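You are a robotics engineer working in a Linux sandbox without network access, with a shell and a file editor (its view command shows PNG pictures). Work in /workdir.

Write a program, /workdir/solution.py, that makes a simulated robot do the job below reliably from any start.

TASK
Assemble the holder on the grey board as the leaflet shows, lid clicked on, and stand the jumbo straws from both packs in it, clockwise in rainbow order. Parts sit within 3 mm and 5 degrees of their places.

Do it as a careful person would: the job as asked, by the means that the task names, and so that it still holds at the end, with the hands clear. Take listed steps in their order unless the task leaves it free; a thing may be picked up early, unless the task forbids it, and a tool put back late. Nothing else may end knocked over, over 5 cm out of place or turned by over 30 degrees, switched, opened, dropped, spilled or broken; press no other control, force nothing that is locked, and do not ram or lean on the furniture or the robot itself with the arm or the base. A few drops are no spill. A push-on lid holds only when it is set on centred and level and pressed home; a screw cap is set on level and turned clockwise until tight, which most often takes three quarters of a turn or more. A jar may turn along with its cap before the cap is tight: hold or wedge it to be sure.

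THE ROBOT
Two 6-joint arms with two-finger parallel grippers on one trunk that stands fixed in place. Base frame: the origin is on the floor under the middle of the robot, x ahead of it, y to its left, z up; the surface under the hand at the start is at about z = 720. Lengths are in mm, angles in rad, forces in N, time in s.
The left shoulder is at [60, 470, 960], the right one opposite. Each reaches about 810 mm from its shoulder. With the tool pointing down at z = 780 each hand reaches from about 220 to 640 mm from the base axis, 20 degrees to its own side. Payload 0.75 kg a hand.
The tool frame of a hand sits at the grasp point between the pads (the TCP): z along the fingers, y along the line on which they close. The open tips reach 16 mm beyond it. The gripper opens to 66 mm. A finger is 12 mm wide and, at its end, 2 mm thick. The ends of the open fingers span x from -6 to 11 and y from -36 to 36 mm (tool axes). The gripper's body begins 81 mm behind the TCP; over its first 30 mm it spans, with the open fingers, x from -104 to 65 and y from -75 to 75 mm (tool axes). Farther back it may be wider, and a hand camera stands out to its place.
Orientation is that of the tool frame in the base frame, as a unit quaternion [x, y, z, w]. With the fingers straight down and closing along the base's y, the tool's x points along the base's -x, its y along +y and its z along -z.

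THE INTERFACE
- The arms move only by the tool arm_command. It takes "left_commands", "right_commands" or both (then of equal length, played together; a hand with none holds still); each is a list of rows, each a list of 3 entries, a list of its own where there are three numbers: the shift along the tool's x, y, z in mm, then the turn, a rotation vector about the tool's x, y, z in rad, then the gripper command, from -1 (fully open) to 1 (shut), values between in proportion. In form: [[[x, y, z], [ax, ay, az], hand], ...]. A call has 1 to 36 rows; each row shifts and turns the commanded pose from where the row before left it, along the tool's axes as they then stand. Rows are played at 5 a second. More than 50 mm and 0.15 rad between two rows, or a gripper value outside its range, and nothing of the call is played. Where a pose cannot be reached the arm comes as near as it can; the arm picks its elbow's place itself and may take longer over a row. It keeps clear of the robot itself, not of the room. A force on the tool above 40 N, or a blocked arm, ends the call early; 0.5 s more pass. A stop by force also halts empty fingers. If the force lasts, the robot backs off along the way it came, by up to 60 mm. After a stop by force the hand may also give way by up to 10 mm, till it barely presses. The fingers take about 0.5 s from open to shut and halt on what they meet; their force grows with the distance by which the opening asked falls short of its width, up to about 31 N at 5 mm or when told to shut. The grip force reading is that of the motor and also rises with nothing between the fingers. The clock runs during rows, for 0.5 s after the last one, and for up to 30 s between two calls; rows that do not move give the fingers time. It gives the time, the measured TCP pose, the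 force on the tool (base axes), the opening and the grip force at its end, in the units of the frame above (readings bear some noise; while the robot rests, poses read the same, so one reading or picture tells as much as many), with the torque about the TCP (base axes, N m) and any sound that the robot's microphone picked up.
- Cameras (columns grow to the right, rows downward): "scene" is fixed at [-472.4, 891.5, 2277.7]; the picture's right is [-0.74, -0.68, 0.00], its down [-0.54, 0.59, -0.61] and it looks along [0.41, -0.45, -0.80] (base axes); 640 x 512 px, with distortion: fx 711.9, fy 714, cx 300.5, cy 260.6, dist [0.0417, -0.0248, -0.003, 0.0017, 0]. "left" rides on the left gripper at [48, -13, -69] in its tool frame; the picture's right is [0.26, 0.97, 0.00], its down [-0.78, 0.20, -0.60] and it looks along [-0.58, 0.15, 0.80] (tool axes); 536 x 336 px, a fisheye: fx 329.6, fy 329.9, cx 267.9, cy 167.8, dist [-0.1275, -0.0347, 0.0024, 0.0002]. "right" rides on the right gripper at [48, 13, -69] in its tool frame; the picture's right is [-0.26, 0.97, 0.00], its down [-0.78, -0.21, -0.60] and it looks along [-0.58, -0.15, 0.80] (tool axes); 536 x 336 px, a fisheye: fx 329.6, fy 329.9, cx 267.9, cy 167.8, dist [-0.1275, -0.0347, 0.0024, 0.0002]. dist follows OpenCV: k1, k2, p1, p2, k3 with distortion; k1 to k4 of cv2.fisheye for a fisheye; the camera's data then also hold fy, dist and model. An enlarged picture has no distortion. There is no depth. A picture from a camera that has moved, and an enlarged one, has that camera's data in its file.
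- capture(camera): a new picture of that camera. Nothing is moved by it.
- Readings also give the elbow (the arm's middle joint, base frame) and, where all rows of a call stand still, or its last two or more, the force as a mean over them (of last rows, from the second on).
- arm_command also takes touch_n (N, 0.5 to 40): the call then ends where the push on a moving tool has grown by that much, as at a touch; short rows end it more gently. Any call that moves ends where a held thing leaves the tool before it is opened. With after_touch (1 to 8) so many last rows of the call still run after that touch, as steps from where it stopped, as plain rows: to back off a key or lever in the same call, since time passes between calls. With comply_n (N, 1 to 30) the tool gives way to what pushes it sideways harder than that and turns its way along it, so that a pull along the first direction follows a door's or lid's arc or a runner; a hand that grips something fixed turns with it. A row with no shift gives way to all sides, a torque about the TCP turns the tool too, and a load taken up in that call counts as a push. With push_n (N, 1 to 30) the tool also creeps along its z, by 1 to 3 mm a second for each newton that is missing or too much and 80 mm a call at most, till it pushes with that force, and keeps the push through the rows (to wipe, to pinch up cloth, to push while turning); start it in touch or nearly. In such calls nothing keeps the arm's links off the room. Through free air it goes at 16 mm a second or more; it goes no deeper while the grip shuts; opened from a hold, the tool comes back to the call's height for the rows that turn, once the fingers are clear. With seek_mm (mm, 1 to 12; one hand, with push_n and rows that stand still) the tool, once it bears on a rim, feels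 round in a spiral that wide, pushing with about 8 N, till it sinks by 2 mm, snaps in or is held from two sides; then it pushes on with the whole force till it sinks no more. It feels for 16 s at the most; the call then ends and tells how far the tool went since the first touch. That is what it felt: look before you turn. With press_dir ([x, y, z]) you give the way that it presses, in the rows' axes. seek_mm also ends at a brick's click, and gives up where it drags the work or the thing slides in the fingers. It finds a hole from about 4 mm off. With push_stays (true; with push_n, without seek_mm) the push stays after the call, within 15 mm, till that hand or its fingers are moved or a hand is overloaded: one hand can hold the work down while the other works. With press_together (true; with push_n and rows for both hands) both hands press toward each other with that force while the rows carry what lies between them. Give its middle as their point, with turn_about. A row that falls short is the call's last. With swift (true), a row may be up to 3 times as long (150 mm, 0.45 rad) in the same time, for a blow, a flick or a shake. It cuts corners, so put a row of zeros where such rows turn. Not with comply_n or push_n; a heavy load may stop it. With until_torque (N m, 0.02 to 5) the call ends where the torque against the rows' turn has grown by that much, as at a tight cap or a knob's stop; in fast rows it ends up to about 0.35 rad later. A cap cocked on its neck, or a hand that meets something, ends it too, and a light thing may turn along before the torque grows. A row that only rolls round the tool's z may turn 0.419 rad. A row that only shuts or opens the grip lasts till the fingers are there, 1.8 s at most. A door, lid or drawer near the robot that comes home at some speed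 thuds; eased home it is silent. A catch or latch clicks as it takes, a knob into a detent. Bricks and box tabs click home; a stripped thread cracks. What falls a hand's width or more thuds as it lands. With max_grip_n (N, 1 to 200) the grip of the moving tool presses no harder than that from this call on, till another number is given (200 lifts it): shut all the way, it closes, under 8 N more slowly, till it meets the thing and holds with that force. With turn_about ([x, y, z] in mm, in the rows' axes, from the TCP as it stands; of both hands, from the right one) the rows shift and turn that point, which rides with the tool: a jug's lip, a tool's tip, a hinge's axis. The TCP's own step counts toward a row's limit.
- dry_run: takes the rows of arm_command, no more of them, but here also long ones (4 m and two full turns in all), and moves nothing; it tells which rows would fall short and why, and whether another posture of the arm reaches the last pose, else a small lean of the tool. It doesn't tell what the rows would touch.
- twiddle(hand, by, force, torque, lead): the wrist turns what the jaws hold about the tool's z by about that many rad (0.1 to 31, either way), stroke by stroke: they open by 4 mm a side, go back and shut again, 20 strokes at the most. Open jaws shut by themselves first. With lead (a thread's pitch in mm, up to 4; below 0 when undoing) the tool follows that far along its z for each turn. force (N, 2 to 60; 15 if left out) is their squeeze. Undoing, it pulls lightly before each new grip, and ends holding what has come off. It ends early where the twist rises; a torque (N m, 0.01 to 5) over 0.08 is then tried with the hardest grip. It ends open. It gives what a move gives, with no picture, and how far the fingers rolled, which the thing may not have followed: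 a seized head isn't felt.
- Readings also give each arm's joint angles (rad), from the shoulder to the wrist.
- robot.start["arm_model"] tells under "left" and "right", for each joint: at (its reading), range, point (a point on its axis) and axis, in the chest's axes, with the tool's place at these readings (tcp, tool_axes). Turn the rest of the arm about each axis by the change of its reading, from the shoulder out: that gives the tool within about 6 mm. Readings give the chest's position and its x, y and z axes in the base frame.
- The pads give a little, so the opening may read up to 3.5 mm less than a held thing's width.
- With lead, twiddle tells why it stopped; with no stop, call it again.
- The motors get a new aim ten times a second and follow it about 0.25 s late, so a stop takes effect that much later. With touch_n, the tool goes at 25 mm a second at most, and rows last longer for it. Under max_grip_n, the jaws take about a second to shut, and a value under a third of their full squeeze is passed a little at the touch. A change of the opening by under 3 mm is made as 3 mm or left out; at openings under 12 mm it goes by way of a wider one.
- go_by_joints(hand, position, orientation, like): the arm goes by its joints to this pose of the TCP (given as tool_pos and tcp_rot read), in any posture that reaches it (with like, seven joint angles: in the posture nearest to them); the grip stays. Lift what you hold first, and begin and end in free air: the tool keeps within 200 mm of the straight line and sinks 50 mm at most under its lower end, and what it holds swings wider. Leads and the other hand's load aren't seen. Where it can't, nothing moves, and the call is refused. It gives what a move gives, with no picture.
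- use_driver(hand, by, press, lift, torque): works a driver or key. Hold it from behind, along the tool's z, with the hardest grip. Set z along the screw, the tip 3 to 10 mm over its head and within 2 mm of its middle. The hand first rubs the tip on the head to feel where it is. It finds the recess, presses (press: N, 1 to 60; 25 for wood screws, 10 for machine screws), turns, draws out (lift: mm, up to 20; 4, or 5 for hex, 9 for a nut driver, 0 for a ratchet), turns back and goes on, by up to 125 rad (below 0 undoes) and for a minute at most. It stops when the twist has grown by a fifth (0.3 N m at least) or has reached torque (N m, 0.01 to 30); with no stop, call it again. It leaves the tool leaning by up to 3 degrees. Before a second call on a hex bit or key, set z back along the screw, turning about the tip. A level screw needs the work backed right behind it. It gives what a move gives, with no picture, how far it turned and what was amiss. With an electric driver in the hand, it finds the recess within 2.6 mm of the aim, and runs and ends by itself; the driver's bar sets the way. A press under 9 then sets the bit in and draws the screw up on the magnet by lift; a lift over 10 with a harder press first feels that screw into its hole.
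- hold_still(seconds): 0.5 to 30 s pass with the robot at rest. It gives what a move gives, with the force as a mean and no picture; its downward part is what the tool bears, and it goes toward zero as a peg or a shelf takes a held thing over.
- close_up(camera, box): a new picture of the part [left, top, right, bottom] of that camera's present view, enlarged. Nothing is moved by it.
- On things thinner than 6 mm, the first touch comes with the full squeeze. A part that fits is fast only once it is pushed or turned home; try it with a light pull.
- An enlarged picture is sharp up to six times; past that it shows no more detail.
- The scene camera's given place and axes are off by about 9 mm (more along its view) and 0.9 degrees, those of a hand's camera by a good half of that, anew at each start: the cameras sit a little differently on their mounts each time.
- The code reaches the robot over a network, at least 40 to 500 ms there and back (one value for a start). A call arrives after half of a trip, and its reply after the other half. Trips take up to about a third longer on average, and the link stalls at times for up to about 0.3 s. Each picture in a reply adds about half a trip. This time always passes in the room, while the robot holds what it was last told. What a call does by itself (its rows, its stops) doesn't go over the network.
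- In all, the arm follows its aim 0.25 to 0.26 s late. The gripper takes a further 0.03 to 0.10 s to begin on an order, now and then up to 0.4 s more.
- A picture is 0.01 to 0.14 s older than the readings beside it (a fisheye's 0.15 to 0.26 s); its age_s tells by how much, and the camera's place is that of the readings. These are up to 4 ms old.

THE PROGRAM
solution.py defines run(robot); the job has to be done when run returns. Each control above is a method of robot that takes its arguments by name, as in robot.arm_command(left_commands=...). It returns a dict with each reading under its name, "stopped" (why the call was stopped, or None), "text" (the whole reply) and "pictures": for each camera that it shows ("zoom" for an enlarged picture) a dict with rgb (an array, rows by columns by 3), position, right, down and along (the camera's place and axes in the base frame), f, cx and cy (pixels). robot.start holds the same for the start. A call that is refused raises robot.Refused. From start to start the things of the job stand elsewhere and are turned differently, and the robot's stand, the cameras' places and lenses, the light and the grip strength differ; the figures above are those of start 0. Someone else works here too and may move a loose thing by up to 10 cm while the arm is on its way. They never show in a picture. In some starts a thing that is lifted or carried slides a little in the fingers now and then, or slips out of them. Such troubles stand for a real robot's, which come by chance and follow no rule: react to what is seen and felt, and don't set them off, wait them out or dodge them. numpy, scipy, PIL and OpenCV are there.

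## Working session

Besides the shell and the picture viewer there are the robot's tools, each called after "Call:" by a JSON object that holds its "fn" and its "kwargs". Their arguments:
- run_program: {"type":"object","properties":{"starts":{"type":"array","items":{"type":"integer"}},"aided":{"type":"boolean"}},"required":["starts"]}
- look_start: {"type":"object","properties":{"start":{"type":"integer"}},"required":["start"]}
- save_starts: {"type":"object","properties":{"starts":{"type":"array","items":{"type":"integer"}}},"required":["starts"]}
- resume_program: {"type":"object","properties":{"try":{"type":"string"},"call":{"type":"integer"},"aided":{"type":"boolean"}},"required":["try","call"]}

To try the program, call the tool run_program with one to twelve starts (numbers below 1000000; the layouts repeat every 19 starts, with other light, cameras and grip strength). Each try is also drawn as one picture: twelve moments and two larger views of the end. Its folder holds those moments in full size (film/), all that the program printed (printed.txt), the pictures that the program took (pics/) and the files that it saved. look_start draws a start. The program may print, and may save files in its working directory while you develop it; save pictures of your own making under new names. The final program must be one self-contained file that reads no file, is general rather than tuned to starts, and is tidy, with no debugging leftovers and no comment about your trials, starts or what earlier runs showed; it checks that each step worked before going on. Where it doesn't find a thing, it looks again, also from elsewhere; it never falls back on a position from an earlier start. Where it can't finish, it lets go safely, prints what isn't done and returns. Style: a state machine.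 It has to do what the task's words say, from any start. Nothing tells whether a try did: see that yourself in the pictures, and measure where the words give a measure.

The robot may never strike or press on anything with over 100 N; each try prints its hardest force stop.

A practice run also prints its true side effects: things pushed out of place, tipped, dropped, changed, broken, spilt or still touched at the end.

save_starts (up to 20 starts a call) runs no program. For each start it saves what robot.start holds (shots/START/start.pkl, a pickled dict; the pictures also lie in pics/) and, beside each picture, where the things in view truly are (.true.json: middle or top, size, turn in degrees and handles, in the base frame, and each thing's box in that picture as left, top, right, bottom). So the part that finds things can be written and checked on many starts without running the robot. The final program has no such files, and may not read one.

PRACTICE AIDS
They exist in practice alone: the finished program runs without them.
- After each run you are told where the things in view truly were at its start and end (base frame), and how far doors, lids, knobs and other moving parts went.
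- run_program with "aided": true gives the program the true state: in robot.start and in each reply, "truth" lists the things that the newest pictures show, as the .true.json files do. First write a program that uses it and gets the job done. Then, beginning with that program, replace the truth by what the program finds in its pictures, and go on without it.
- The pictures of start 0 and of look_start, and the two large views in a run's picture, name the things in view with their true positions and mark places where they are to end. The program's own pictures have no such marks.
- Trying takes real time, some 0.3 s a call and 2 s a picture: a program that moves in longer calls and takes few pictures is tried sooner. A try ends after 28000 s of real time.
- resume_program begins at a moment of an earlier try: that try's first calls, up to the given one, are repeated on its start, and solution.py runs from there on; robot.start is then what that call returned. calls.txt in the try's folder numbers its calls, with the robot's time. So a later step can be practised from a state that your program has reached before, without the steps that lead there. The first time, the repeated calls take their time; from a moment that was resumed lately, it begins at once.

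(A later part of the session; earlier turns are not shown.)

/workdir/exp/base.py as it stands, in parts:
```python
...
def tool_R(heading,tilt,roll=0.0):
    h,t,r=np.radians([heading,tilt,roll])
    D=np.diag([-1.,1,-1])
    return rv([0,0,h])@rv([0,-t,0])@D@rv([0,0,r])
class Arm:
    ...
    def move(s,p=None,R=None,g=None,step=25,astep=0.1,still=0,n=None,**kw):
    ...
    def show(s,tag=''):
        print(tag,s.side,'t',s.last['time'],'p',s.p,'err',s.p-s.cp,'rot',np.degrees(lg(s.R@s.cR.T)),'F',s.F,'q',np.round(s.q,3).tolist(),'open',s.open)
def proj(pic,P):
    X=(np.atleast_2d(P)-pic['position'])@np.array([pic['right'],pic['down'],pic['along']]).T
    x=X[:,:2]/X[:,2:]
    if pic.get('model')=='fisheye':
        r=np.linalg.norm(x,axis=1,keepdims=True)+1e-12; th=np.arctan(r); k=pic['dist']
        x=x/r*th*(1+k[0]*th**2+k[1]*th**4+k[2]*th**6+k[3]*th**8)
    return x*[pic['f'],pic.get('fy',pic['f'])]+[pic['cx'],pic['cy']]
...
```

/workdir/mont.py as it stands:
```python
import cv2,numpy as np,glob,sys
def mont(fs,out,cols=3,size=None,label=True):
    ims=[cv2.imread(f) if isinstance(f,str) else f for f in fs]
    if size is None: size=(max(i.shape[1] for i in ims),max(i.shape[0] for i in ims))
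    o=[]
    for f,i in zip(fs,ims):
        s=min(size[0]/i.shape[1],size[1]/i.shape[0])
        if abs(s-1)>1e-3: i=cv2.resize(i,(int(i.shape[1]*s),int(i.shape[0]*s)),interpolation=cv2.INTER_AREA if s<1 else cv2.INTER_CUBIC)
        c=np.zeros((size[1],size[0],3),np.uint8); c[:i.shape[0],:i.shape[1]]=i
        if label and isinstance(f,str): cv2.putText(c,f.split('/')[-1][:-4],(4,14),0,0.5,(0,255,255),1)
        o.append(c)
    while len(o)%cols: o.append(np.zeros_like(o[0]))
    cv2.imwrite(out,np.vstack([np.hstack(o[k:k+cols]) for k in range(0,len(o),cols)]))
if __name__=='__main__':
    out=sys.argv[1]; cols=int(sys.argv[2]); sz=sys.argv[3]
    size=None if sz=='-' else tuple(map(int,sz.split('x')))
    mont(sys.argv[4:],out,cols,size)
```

Call:
{"fn": "run_program", "kwargs": {"starts": [5], "aided": true}}

```text
start 5: the program ran to its end; ended at 19 s after 23 calls; force stops 0; side effects: sh green2 is still touched; picture: runs/006_start5/film.png
truly, at the start (base frame, mm): straw holder middle [420.0, 36.0, 778.0], turned -94.0 degrees; drain insert middle [410.0, -99.0, 770.0], turned -94.0 degrees; jumbo straw middle [358.0, 419.0, 737.0], turned 80.0 degrees; jumbo straw middle [385.0, 414.0, 737.0], turned 80.0 degrees; jumbo straw middle [413.0, 409.0, 737.0], turned 80.0 degrees; jumbo straw middle [440.0, 404.0, 737.0], turned 80.0 degrees; jumbo straw middle [468.0, 399.0, 737.0], turned 80.0 degrees; jumbo straw middle [495.0, 394.0, 737.0], turned 80.0 degrees; jumbo straw middle [409.0, -326.0, 737.0], turned -93.0 degrees; jumbo straw middle [437.0, -328.0, 737.0], turned -93.0 degrees; jumbo straw middle [465.0, -329.0, 737.0], turned -93.0 degrees; jumbo straw middle [492.0, -330.0, 737.0], turned -93.0 degrees; jumbo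 straw middle [520.0, -332.0, 737.0], turned -93.0 degrees; jumbo straw middle [548.0, -333.0, 737.0], turned -93.0 degrees; holder lid middle [430.0, 172.0, 746.0], turned -94.0 degrees; parts board middle [420.0, 36.0, 723.0], turned -94.0 degrees
truly, at the end (base frame, mm): straw holder middle [420.0, 36.0, 778.0], turned -94.0 degrees; drain insert middle [410.0, -99.0, 770.0], turned -94.0 degrees; jumbo straw middle [358.0, 419.0, 737.0], turned 80.0 degrees; jumbo straw middle [385.0, 414.0, 737.0], turned 80.0 degrees; jumbo straw middle [413.0, 409.0, 737.0], turned 80.0 degrees; jumbo straw middle [440.0, 404.0, 737.0], turned 80.0 degrees; jumbo straw middle [468.0, 399.0, 737.0], turned 80.0 degrees; jumbo straw middle [495.0, 394.0, 737.0], turned 80.0 degrees; jumbo straw middle [412.0, -331.0, 836.0], turned -102.0 degrees; jumbo straw middle [443.0, -334.0, 809.0], turned -177.0 degrees; jumbo straw middle [467.0, -337.0, 794.0], turned -179.0 degrees; jumbo straw middle [490.0, -340.0, 779.0], turned -179.0 degrees; jumbo straw middle [514.0, -343.0, 764.0], turned -177.0 degrees; jumbo straw middle [537.0, -346.0, 749.0], turned -177.0 degrees; holder lid middle [430.0, 172.0, 746.0], turned -94.0 degrees; straw pack middle [475.0, -358.0, 788.0], turned -94.0 degrees
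 right t 2.2 p [ 413.3 -236.5  942.8] err [-0.15  4.62  5.8 ] rot [ 0.46 -0.34 -0.23] F [1.2 0.2 3.2] q [0.583, 0.265, 0.0, 1.616, 0.003, 1.251, 0.583] open 66.1
 right t 6.1 p [ 413.9 -239.2  842.2] err [0.45 1.92 5.2 ] rot [ 0.4  -0.09  0.25] F [-0.2 -0.1  3. ] q [0.576, 0.408, 0.0, 1.763, 0.007, 0.963, 2.189] open 28.1
 right t 7.4 p [ 414.2 -238.5  774.7] err [0.75 2.62 7.7 ] rot [ 0.56 -0.26  0.25] F [0.8 0.9 2.5] q [0.576, 0.55, 0.0, 1.798, 0.009, 0.787, 2.189] open 28.1
 right t 9.1 p [ 414.3 -238.2  749. ] err [0.85 2.92 4.  ] rot [ 0.64 -0.34  0.08] F [1.3 0.8 1.3] q [0.576, 0.611, 0.0, 1.798, 0.009, 0.723, 2.192] open 28.1
 right t 11.0 p [ 414.6 -237.4  748.9] err [1.15 3.72 3.9 ] rot [ 0.8  -0.35  0.  ] F [-0.5  0.4  0.8] q [0.576, 0.611, 0.0, 1.799, 0.012, 0.719, 2.189] open 10.7
23.3
 right t 12.1 p [ 411.1 -240.   748.7] err [-2.35  1.12 -6.3 ] rot [0.1  0.56 0.25] F [ 2.   1.3 -3.5] q [0.576, 0.611, 0.0, 1.799, 0.012, 0.74, 2.185] open 10.7
 right t 13.2 p [ 410.1 -240.4  756.9] err [-3.35  0.72 -8.1 ] rot [-0.06  0.89  0.25] F [ 2.8  0.4 -5.7] q [0.576, 0.592, 0.0, 1.799, 0.012, 0.764, 2.185] open 10.7
 right t 14.7 p [ 409.9 -240.8  777.5] err [-3.55  0.32 -7.5 ] rot [-0.05  1.05  0.25] F [ 1.8  1.2 -5. ] q [0.576, 0.543, 0.0, 1.798, 0.012, 0.815, 2.185] open 10.7
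 right t 16.1 p [ 408.2 -241.8  794.2] err [ -5.25  -0.68 -10.8 ] rot [-0.21  1.38  0.25] F [ 0.2 -1.3 -4.6] q [0.576, 0.504, 0.0, 1.796, 0.012, 0.862, 2.187] open 10.7
 right t 18.8 p [ 409.  -241.4  844.6] err [ -4.45  -0.28 -10.4 ] rot [-0.21  1.38  0.32] F [ 0.3 -0.5 -5. ] q [0.576, 0.405, 0.0, 1.761, 0.012, 0.998, 2.187] open 10.7
```

```bash
cd /workdir; D=$(ls -d runs/* | tail -1); python3 mont.py v/a.png 4 480x384 $D/pics/*zoom.png $D/pics/*right.png
```

```text
(no output)
```

View /workdir/v/a.png

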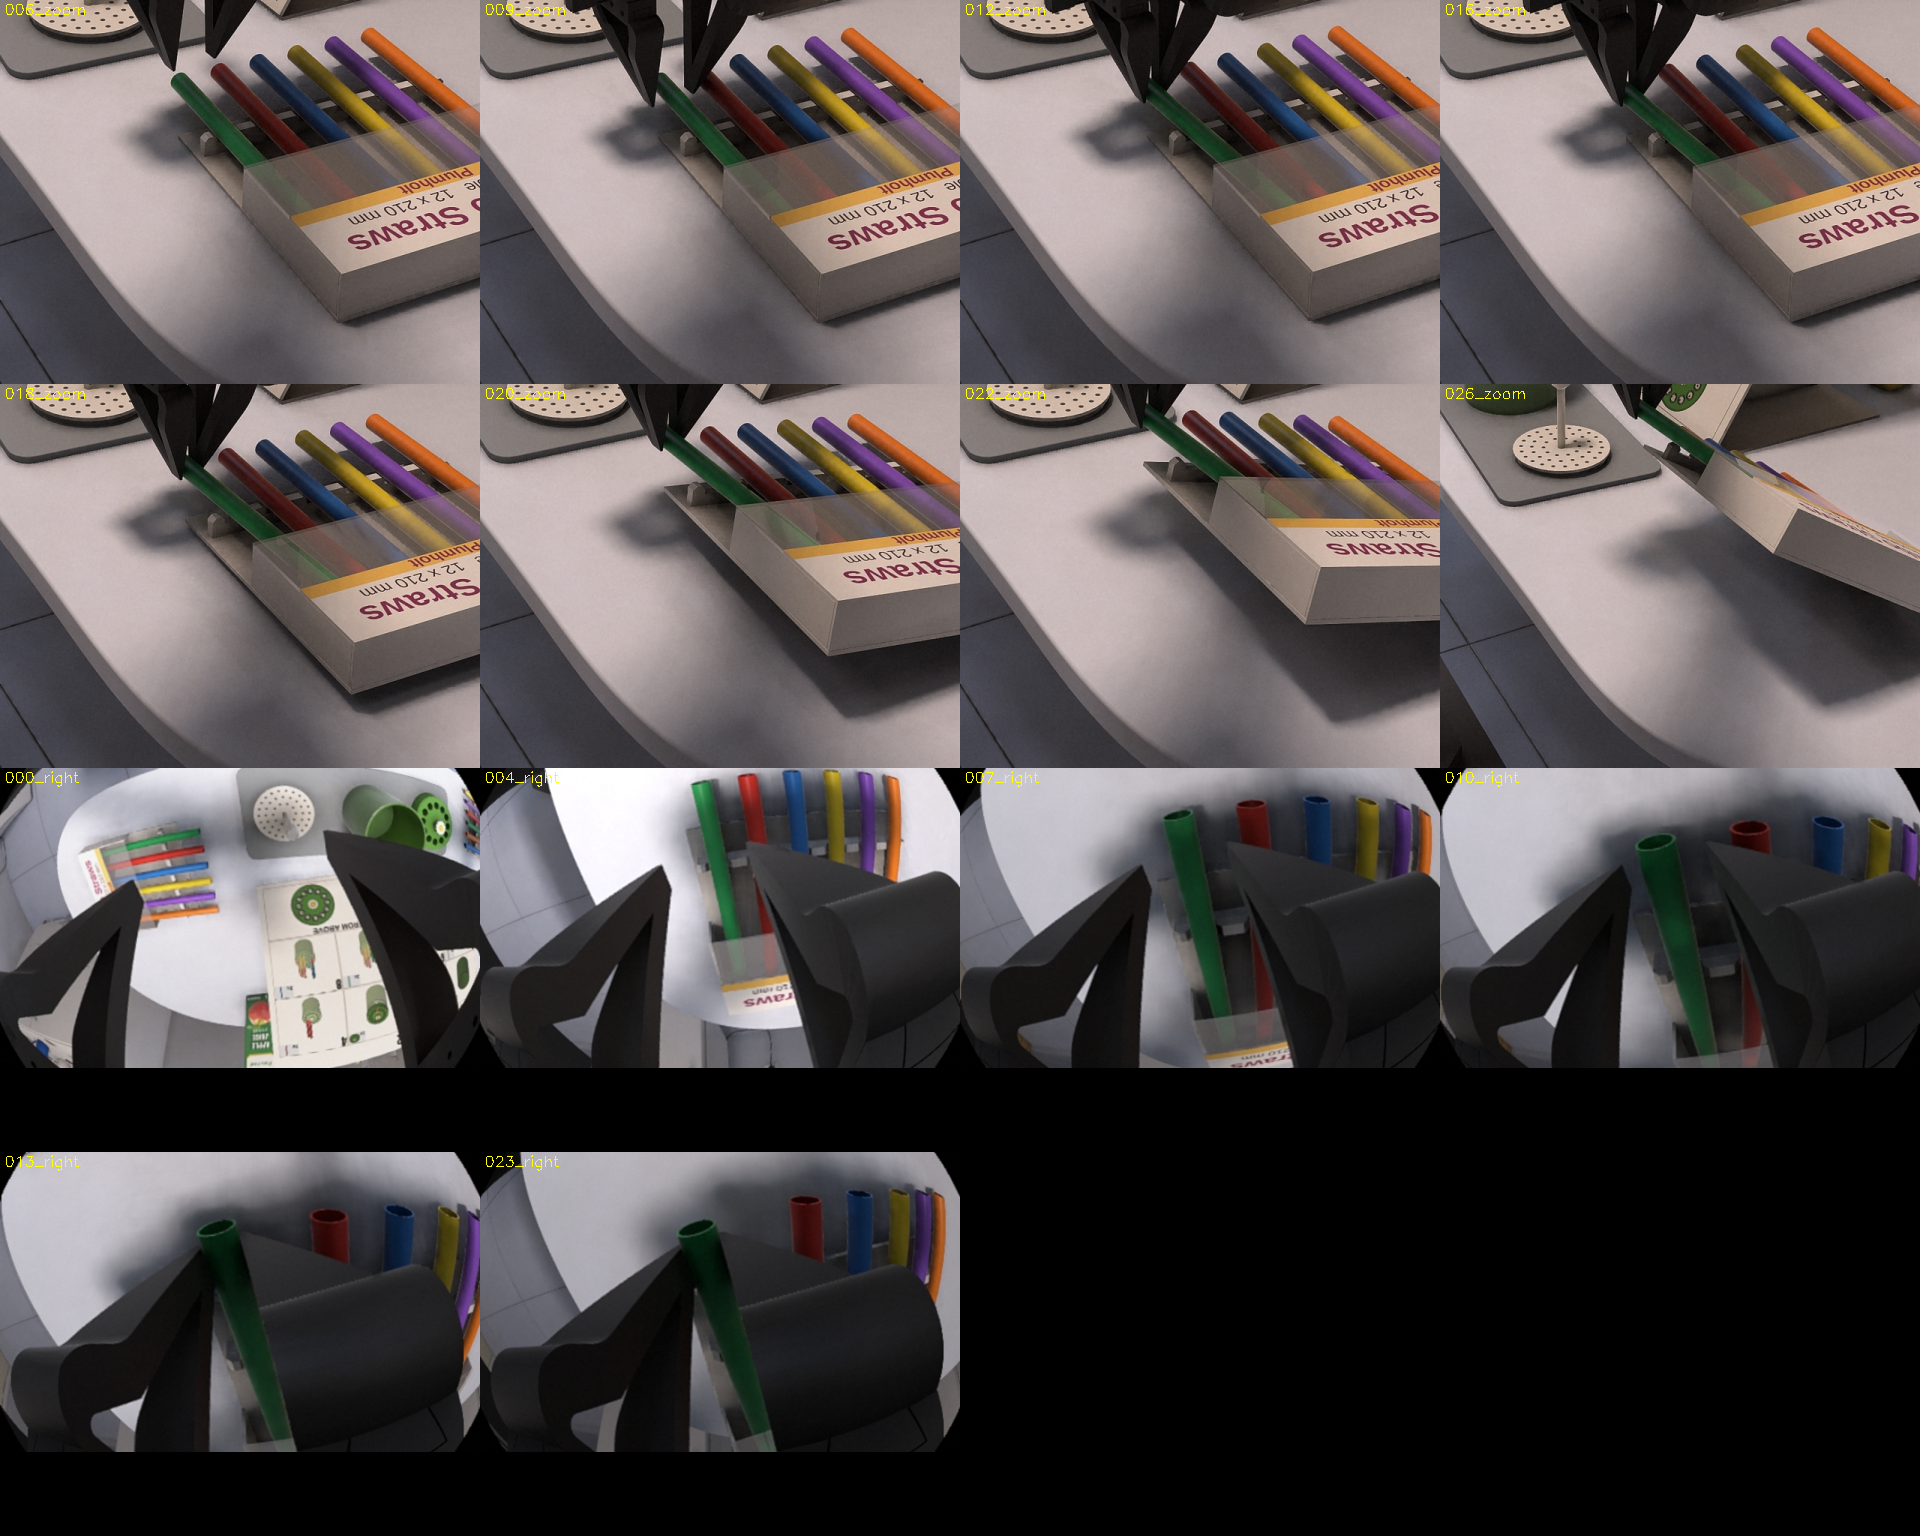

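```bash
cd /workdir; cat >> exp/base.py <<'EOF'
CAMP={'left':np.array([48.,-13,-69]),'right':np.array([48.,13,-69])}
def look_pose(side,P,R,dist,ang=22):
    a=np.radians(ang); sy=0.15 if side=='left' else -0.15
    v=np.array([-np.sin(a),sy*0.6,np.cos(a)]); v/=np.linalg.norm(v)
    return np.array(P)-R@(CAMP[side]+v*dist)
def hand_pic(robot,A):
    p0=robot.start['pictures'][A.side]
    p=np.array(robot.start[A.side+'_tool_pos']); R=Rot.from_quat(robot.start[A.side+'_tcp_rot']).as_matrix()
    D=A.R@R.T
    q=dict(p0); q['position']=A.p+D@(p0['position']-p)
    for k in ('right','down','along'): q[k]=D@p0[k]
    return q
LOG=[]
def hand_zoom(robot,A,P,half,extra=20,tag=''):
    pic=hand_pic(robot,A)
    u=proj(pic,P)[0]; h=half*pic['f']/np.linalg.norm(np.array(P)-pic['position'])+extra
    b=[max(0,u[0]-h),max(0,u[1]-h),min(536,u[0]+h),min(336,u[1]+h)]
    r=robot.close_up(camera=A.side,box=[int(x) for x in b])
    LOG.append(dict(tag=tag,side=A.side,p=A.p,R=A.R,q=A.q,cp=A.cp,cR=A.cR,open=A.open,pic=r['pictures']['zoom'],box=b))
    return r
def dump(robot):
    pickle.dump(dict(log=LOG,start=robot.start),open('log.pkl','wb'))
EOF
cat > exp/e3.py <<'EOF'
def run(robot):
    A=Arm(robot,'left'); B=Arm(robot,'right')
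    lid=np.array([x for x in robot.start['truth'] if x['name']=='holder lid'][0]['centre'])
    B.move([280,-330,1000],tool_R(0,0))
    for g in (-1,0,1):
        A.move(g=g,still=3)
        hand_zoom(robot,A,A.p+A.R@[0,0,12],36 if g<0 else 20,5,'fing')
    A.move(g=-1,still=3)
    poses=[(0,-15,220),(0,-15,170),(0,-15,220),(0,-15,280),(0,-15,220),(-45,-15,220),(-90,-15,220),(-90,10,220),(-45,10,220),(0,10,220),(-20,25,220),(-60,30,220),(-100,30,220),(-100,0,220),(-45,0,220),(20,-10,220),(70,-10,220),(90,-10,220),(20,-10,220),(0,-15,220)]
    for h,t,d in poses:
        R=tool_R(h,t); p=look_pose('left',lid,R,d,20)
        A.move(p,R,still=1); A.show()
        hand_zoom(robot,A,lid,54,25,'lid')
    dump(robot)
EOF
cat exp/base.py exp/e3.py > solution.py
```

```text
(no output)
```

Call:
{"fn": "run_program", "kwargs": {"starts": [5,0], "aided": true}}

```text
start 5: the program ran to its end; ended at 52 s after 48 calls; force stops 0; side effects: none; picture: runs/007_start5/film.png
truly, at the start (base frame, mm): straw holder middle [420.0, 36.0, 778.0], turned -94.0 degrees; drain insert middle [410.0, -99.0, 770.0], turned -94.0 degrees; jumbo straw middle [358.0, 419.0, 737.0], turned 80.0 degrees; jumbo straw middle [385.0, 414.0, 737.0], turned 80.0 degrees; jumbo straw middle [413.0, 409.0, 737.0], turned 80.0 degrees; jumbo straw middle [440.0, 404.0, 737.0], turned 80.0 degrees; jumbo straw middle [468.0, 399.0, 737.0], turned 80.0 degrees; jumbo straw middle [495.0, 394.0, 737.0], turned 80.0 degrees; jumbo straw middle [409.0, -326.0, 737.0], turned -93.0 degrees; jumbo straw middle [437.0, -328.0, 737.0], turned -93.0 degrees; jumbo straw middle [465.0, -329.0, 737.0], turned -93.0 degrees; jumbo straw middle [492.0, -330.0, 737.0], turned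 -93.0 degrees; jumbo straw middle [520.0, -332.0, 737.0], turned -93.0 degrees; jumbo straw middle [548.0, -333.0, 737.0], turned -93.0 degrees; holder lid middle [430.0, 172.0, 746.0], turned -94.0 degrees; parts board middle [420.0, 36.0, 723.0], turned -94.0 degrees
truly, at the end (base frame, mm): straw holder middle [420.0, 36.0, 778.0], turned -94.0 degrees; drain insert middle [410.0, -99.0, 770.0], turned -94.0 degrees; jumbo straw middle [358.0, 419.0, 737.0], turned 80.0 degrees; jumbo straw middle [385.0, 414.0, 737.0], turned 80.0 degrees; jumbo straw middle [413.0, 409.0, 737.0], turned 80.0 degrees; jumbo straw middle [440.0, 404.0, 737.0], turned 80.0 degrees; jumbo straw middle [468.0, 399.0, 737.0], turned 80.0 degrees; jumbo straw middle [495.0, 394.0, 737.0], turned 80.0 degrees; jumbo straw middle [409.0, -326.0, 737.0], turned -93.0 degrees; jumbo straw middle [437.0, -328.0, 737.0], turned -93.0 degrees; jumbo straw middle [465.0, -329.0, 737.0], turned -93.0 degrees; jumbo straw middle [492.0, -330.0, 737.0], turned -93.0 degrees; jumbo straw middle [520.0, -332.0, 737.0], turned -93.0 degrees; jumbo straw middle [548.0, -333.0, 737.0], turned -93.0 degrees; holder lid middle [430.0, 172.0, 746.0], turned -94.0 degrees; parts board middle [420.0, 36.0, 723.0], turned -94.0 degrees
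3  -0.1 ] F [ 1.7 -1.   3.1] q [0.616, 0.698, 0.0, 1.103, 0.148, 1.55, 0.595] open 65.8
 left t 18.7 p [435.  160.  885.6] err [ 3.1  -0.59  0.39] rot [-0.25 -0.11  0.32] F [ 3.2 -3.2  0.4] q [0.698, 0.73, 0.0, 1.059, -0.019, 1.609, -0.08] open 65.8
 left t 21.1 p [423.6 162.3 876. ] err [ 0.32 -0.29 -9.21] rot [0.69 1.01 0.38] F [ 6.8 -7.4 -1.7] q [0.777, 0.658, 0.0, 1.227, -0.182, 1.468, -0.752] open 65.8
 left t 23.0 p [422.9 222.6 870. ] err [-0.38  0.3  -6.14] rot [0.83 0.57 0.03] F [ 6.8 -3.  -1.5] q [0.534, 0.372, 0.0, 1.726, 0.171, 0.977, -1.129] open 65.8
 left t 25.5 p [390.4 203.5 871.8] err [ 0.72  0.68 -4.34] rot [0.6  0.44 0.06] F [ 5.  -3.2 -1.8] q [0.67, 0.281, 0.0, 1.864, 0.023, 0.836, -0.129] open 65.8
 left t 28.0 p [378.2 166.6 878.1] err [-1.5   1.32  1.96] rot [ 0.12 -0.33 -0.1 ] F [-3.3  3.9  1.1] q [0.822, 0.335, 0.0, 1.758, -0.164, 0.935, 0.909] open 65.8
 left t 29.8 p [351.  193.9 855.5] err [ 0.61  0.08 -3.19] rot [0.86 0.36 0.48] F [ 3.5 -3.7 -2.4] q [0.867, 0.178, 0.0, 2.155, -0.478, 0.487, 0.909] open 65.8
 left t 32.3 p [379.6 243.8 855.5] err [ 1.31 -4.33  4.41] rot [-0.57 -0.92 -0.18] F [-1.4  0.4  1.8] q [0.476, 0.136, 0.0, 2.271, 0.82, 0.38, -1.295] open 65.8
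 left t 34.5 p [436.6 261.  853.7] err [-2.72 -2.55  2.61] rot [-0.24  0.27  0.28] F [-5.1  1.   0.7] q [0.272, 0.408, 0.0, 1.829, 0.656, 0.963, -1.869] open 65.8
 left t 36.5 p [426.5 200.6 883.4] err [-1.56  0.9   0.5 ] rot [-0.07  0.09  0.02] F [-5.4  3.  -0.2] q [0.634, 0.438, 0.0, 1.553, 0.002, 1.15, -1.114] open 65.8
 left t 39.4 p [407.3 186.9 876. ] err [ 1.1  0.6 -6.9] rot [ 0.56  0.76 -0.03] F [ 6.3 -4.5 -1.7] q [0.684, 0.438, 0.0, 1.585, 0.0, 1.134, -0.103] open 65.8
 left t 42.6 p [428.1 164.3 887.4] err [-1.61 -0.44  1.9 ] rot [ 0.23 -0.18 -0.6 ] F [-4.9  2.7  0.1] q [0.635, 0.572, 0.0, 1.323, 0.145, 1.346, 0.934] open 65.8
 left t 45.3 p [434.  165.7 876. ] err [-1.37 -1.41 -9.5 ] rot [ 0.75  0.85 -0.61] F [ 3.8 -2.6 -1.8] q [0.614, 0.517, 0.0, 1.459, 0.185, 1.147, 1.752] open 65.8
 left t 47.0 p [438.5 169.2 877.1] err [ 1.78 -0.04 -8.4 ] rot [ 0.59  0.64 -0.14] F [ 6.2 -4.7 -2. ] q [0.613, 0.485, 0.0, 1.511, 0.162, 1.066, 2.108] open 65.8
 left t 50.4 p [429.7 165.8 885.4] err [-0.01  1.06 -0.1 ] rot [0.03 0.03 0.23] F [-6.1  4.4 -0.1] q [0.628, 0.576, 0.0, 1.323, 0.148, 1.344, 0.941] open 65.8
 left t 52.0 p [437.9 164.1 885.8] err [-1.51 -1.18  0.59] rot [0.24 0.06 0.08] F [-8.4  4.8 -0.3] q [0.62, 0.691, 0.0, 1.129, 0.148, 1.539, 0.599] open 65.8

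start 0: the program ran to its end; ended at 62 s after 48 calls; force stops 0; side effects: none; picture: runs/007_start0/film.png
truly, at the start (base frame, mm): straw holder middle [331.0, 56.0, 778.0], turned -88.0 degrees; drain insert middle [336.0, -79.0, 770.0], turned -88.0 degrees; jumbo straw middle [268.0, 410.0, 737.0], turned 100.0 degrees; jumbo straw middle [295.0, 415.0, 737.0], turned 100.0 degrees; jumbo straw middle [323.0, 420.0, 737.0], turned 100.0 degrees; jumbo straw middle [351.0, 424.0, 737.0], turned 100.0 degrees; jumbo straw middle [378.0, 429.0, 737.0], turned 100.0 degrees; jumbo straw middle [406.0, 434.0, 737.0], turned 100.0 degrees; jumbo straw middle [291.0, -286.0, 737.0], turned -117.0 degrees; jumbo straw middle [316.0, -299.0, 737.0], turned -117.0 degrees; jumbo straw middle [341.0, -311.0, 737.0], turned -117.0 degrees; jumbo straw middle [366.0, -324.0, 737.0], turned -117.0 degrees; jumbo straw middle [391.0, -336.0, 737.0], turned -117.0 degrees; jumbo straw middle [416.0, -349.0, 737.0], turned -117.0 degrees; holder lid middle [325.0, 193.0, 746.0], turned -88.0 degrees; straw holder leaflet middle [525.0, 50.0, 853.0], turned -90.0 degrees
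truly, at the end (base frame, mm): straw holder middle [331.0, 56.0, 778.0], turned -88.0 degrees; drain insert middle [336.0, -79.0, 770.0], turned -88.0 degrees; jumbo straw middle [268.0, 410.0, 737.0], turned 100.0 degrees; jumbo straw middle [295.0, 415.0, 737.0], turned 100.0 degrees; jumbo straw middle [323.0, 420.0, 737.0], turned 100.0 degrees; jumbo straw middle [351.0, 424.0, 737.0], turned 100.0 degrees; jumbo straw middle [378.0, 429.0, 737.0], turned 100.0 degrees; jumbo straw middle [406.0, 434.0, 737.0], turned 100.0 degrees; jumbo straw middle [291.0, -286.0, 737.0], turned -117.0 degrees; jumbo straw middle [316.0, -299.0, 737.0], turned -117.0 degrees; jumbo straw middle [341.0, -311.0, 737.0], turned -117.0 degrees; jumbo straw middle [366.0, -324.0, 737.0], turned -117.0 degrees; jumbo straw middle [391.0, -336.0, 737.0], turned -117.0 degrees; jumbo straw middle [416.0, -349.0, 737.0], turned -117.0 degrees; holder lid middle [325.0, 193.0, 746.0], turned -88.0 degrees; parts board middle [331.0, 56.0, 723.0], turned -88.0 degrees
-0.75  0.1 ] F [ 1.6 -1.6  3.1] q [0.719, 0.377, 0.0, 1.662, 0.169, 1.297, 0.658] open 65.6
 left t 23.0 p [328.4 183.  884.9] err [ 1.5   1.41 -0.31] rot [ 0.07 -0.24  0.27] F [-2.9  3.5 -0.9] q [0.815, 0.414, 0.0, 1.614, 0.007, 1.374, 0.033] open 65.6
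 left t 25.8 p [320.7 184.1 881.3] err [ 2.42  0.51 -3.91] rot [0.77 0.13 0.26] F [ 4.7 -6.  -1.1] q [0.916, 0.377, 0.0, 1.693, -0.171, 1.299, -0.586] open 65.6
 left t 28.0 p [321.1 242.2 874.7] err [ 2.82 -1.1  -1.44] rot [ 0.59 -0.15  0.18] F [ 5.5 -2.9 -1.1] q [0.642, 0.093, 0.0, 2.129, 0.176, 0.827, -1.038] open 65.6
 left t 30.8 p [286.8 223.4 875.2] err [ 2.12 -0.42 -0.94] rot [ 0.7  -0.23 -0.04] F [ 2.  -1.9 -1.4] q [0.84, 0.023, 0.0, 2.218, -0.031, 0.731, 0.075] open 65.6
 left t 33.7 p [275.2 188.5 877.2] err [0.5  2.22 1.06] rot [ 0.68 -0.55  0.06] F [-2.4  4.2 -0.1] q [1.009, 0.115, 0.0, 2.089, -0.211, 0.86, 1.141] open 65.6
 left t 36.0 p [248.2 214.5 857.1] err [ 2.81 -0.32 -1.59] rot [ 0.66 -0.45  0.22] F [ 2.4 -4.3 -1.5] q [1.133, -0.023, 0.0, 2.433, -0.674, 0.52, 1.34] open 65.6
 left t 38.8 p [275.7 266.6 854. ] err [ 2.41 -2.53  2.91] rot [-0.04 -0.61  0.1 ] F [ 2.2 -1.3 -1. ] q [0.62, -0.131, 0.0, 2.621, 0.911, 0.258, -1.272] open 65.6
 left t 41.5 p [333.9 284.5 853. ] err [-0.42 -0.05  1.91] rot [-0.13 -0.07  0.28] F [-5.   1.1  1.5] q [0.291, 0.143, 0.0, 2.262, 0.749, 0.819, -1.997] open 65.6
 left t 43.9 p [323.3 223.  883.1] err [0.24 2.3  0.2 ] rot [ 0.13 -0.34  0.02] F [-3.4  3.7 -0.6] q [0.756, 0.168, 0.0, 1.977, -0.007, 0.995, -0.984] open 65.6
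 left t 47.1 p [304.9 207.  882.2] err [ 3.7 -0.3 -0.7] rot [ 0.38 -0.28 -0.13] F [ 3.4 -2.9 -0.4] q [0.826, 0.168, 0.0, 1.981, -0.009, 0.995, 0.04] open 65.6
 left t 50.7 p [323.6 187.3 885.8] err [-1.11  1.56  0.3 ] rot [ 0.4 -0.5 -0.6] F [-4.9  3.8 -0.2] q [0.745, 0.283, 0.0, 1.806, 0.159, 1.138, 1.011] open 65.6
 left t 53.9 p [332.5 188.2 881. ] err [ 2.13  0.09 -4.5 ] rot [ 0.63  0.09 -0.13] F [ 3.7 -4.4 -1.6] q [0.724, 0.23, 0.0, 1.906, 0.19, 0.96, 1.836] open 65.6
 left t 56.0 p [334.4 191.1 881.4] err [ 2.68  0.86 -4.1 ] rot [0.59 0.17 0.07] F [ 5.1 -4.8 -1.3] q [0.73, 0.201, 0.0, 1.948, 0.161, 0.892, 2.206] open 65.6
 left t 59.8 p [325.7 187.5 886.1] err [0.99 1.76 0.6 ] rot [ 0.32 -0.27  0.21] F [-4.2  3.7  0.4] q [0.74, 0.286, 0.0, 1.799, 0.164, 1.141, 1.019] open 65.6
 left t 61.8 p [333.5 186.8 886.6] err [-0.91  0.52  1.39] rot [ 0.58 -0.3   0.04] F [-5.1  4.5 -0.1] q [0.721, 0.375, 0.0, 1.672, 0.168, 1.3, 0.66] open 65.6
```

```bash
cd /workdir; ls runs; ls runs/007_start5; D=runs/007_start5; python3 mont.py v/a.png 6 320x320 $D/pics/*zoom.png
```

```text
002_start10
003_start10
004_start4
004_start7
005_start10
006_start5
007_start0
007_start5
calls.txt
film
film.png
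log.pkl
pics
printed.txt
solution.py
```

View /workdir/v/a.png

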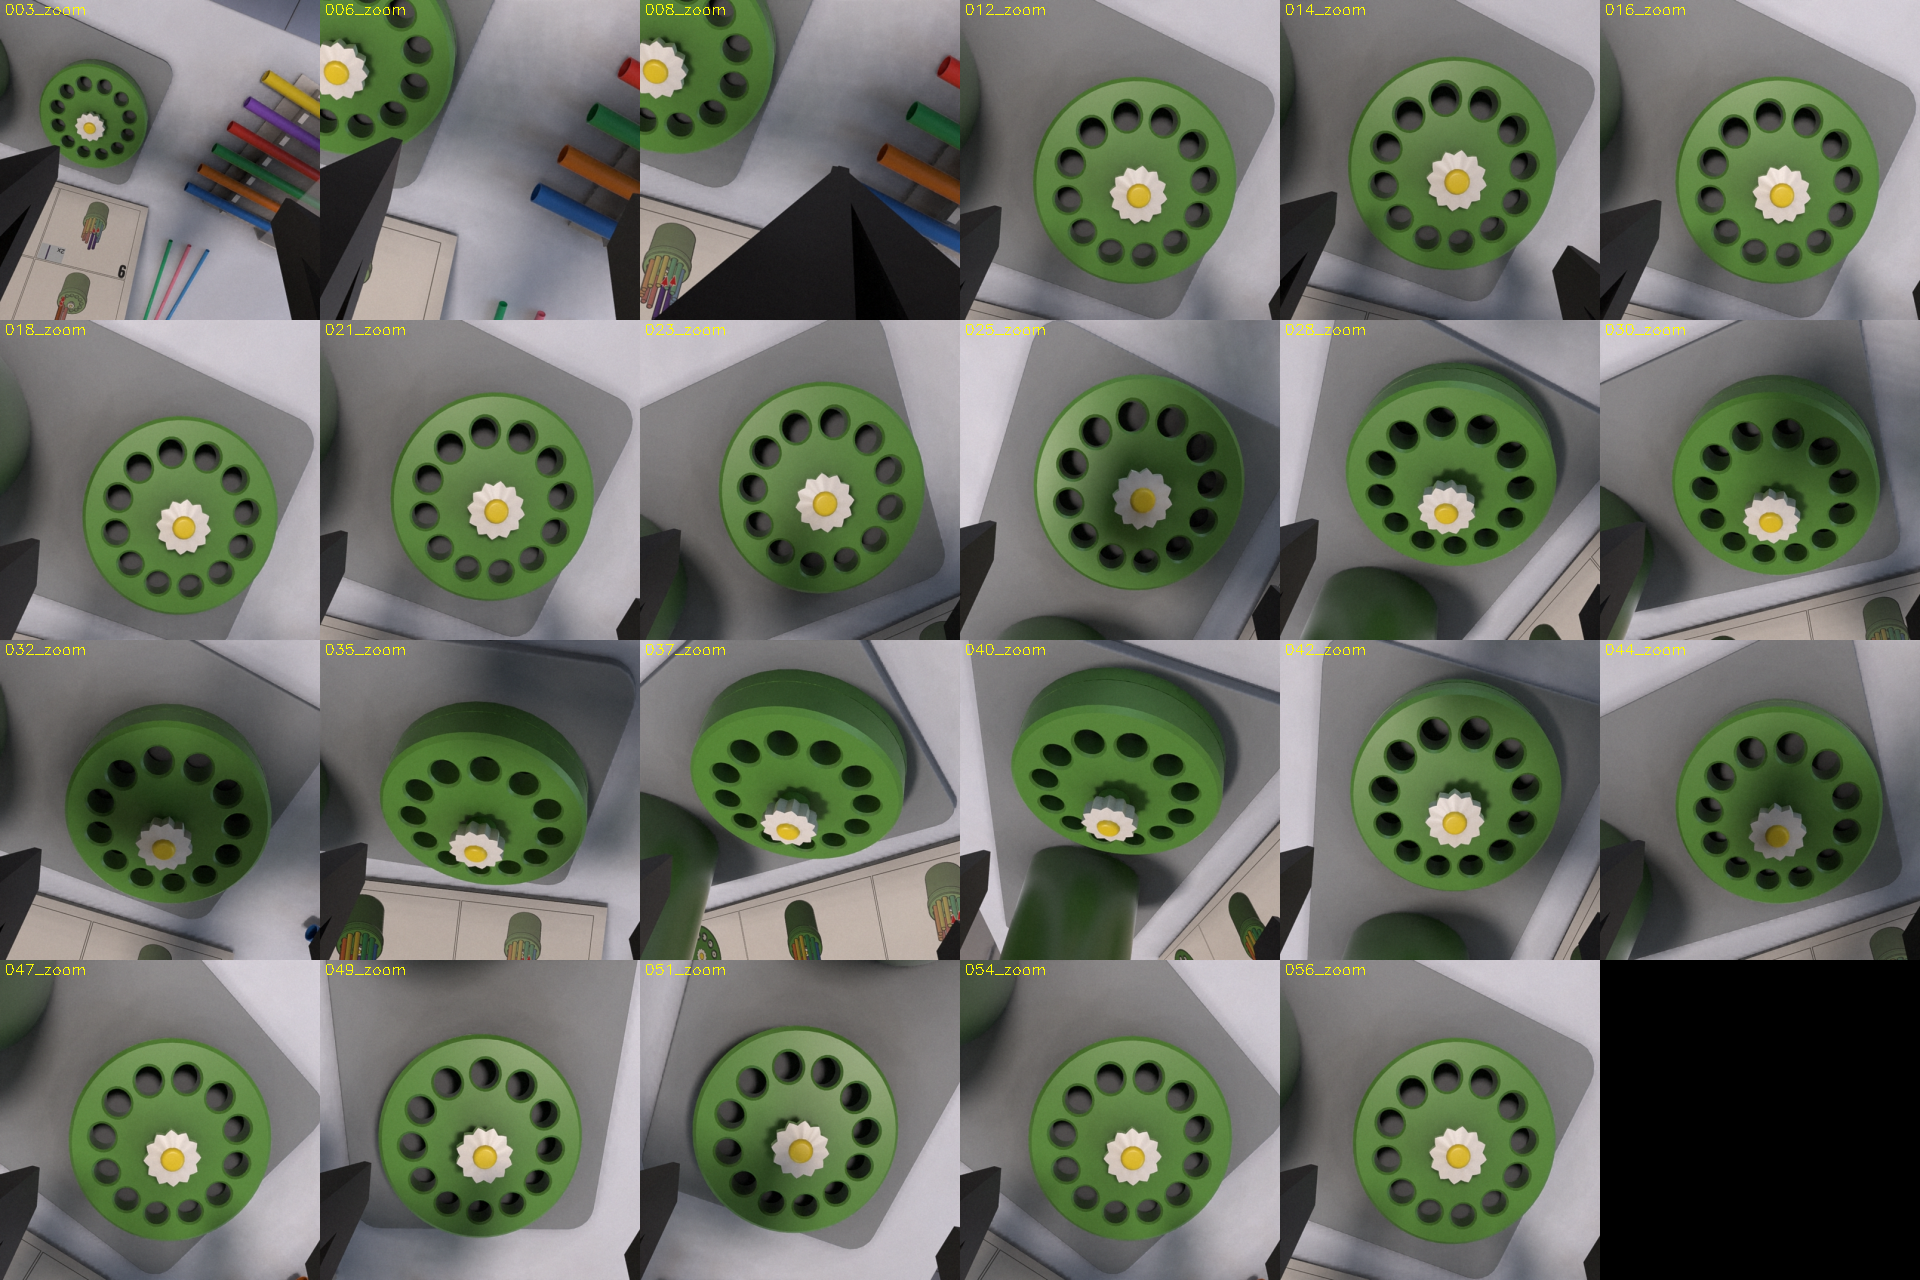

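```bash
cd /workdir; ls . exp; D=runs/007_start5; python3 mont.py v/a.png 2 800x800 $D/pics/014_zoom.png $D/pics/037_zoom.png
```

```text
.:
exp
mont.py
pics
runs
shots
solution.py
start0
v

exp:
base.py
e1.py
e2.py
e3.py
```

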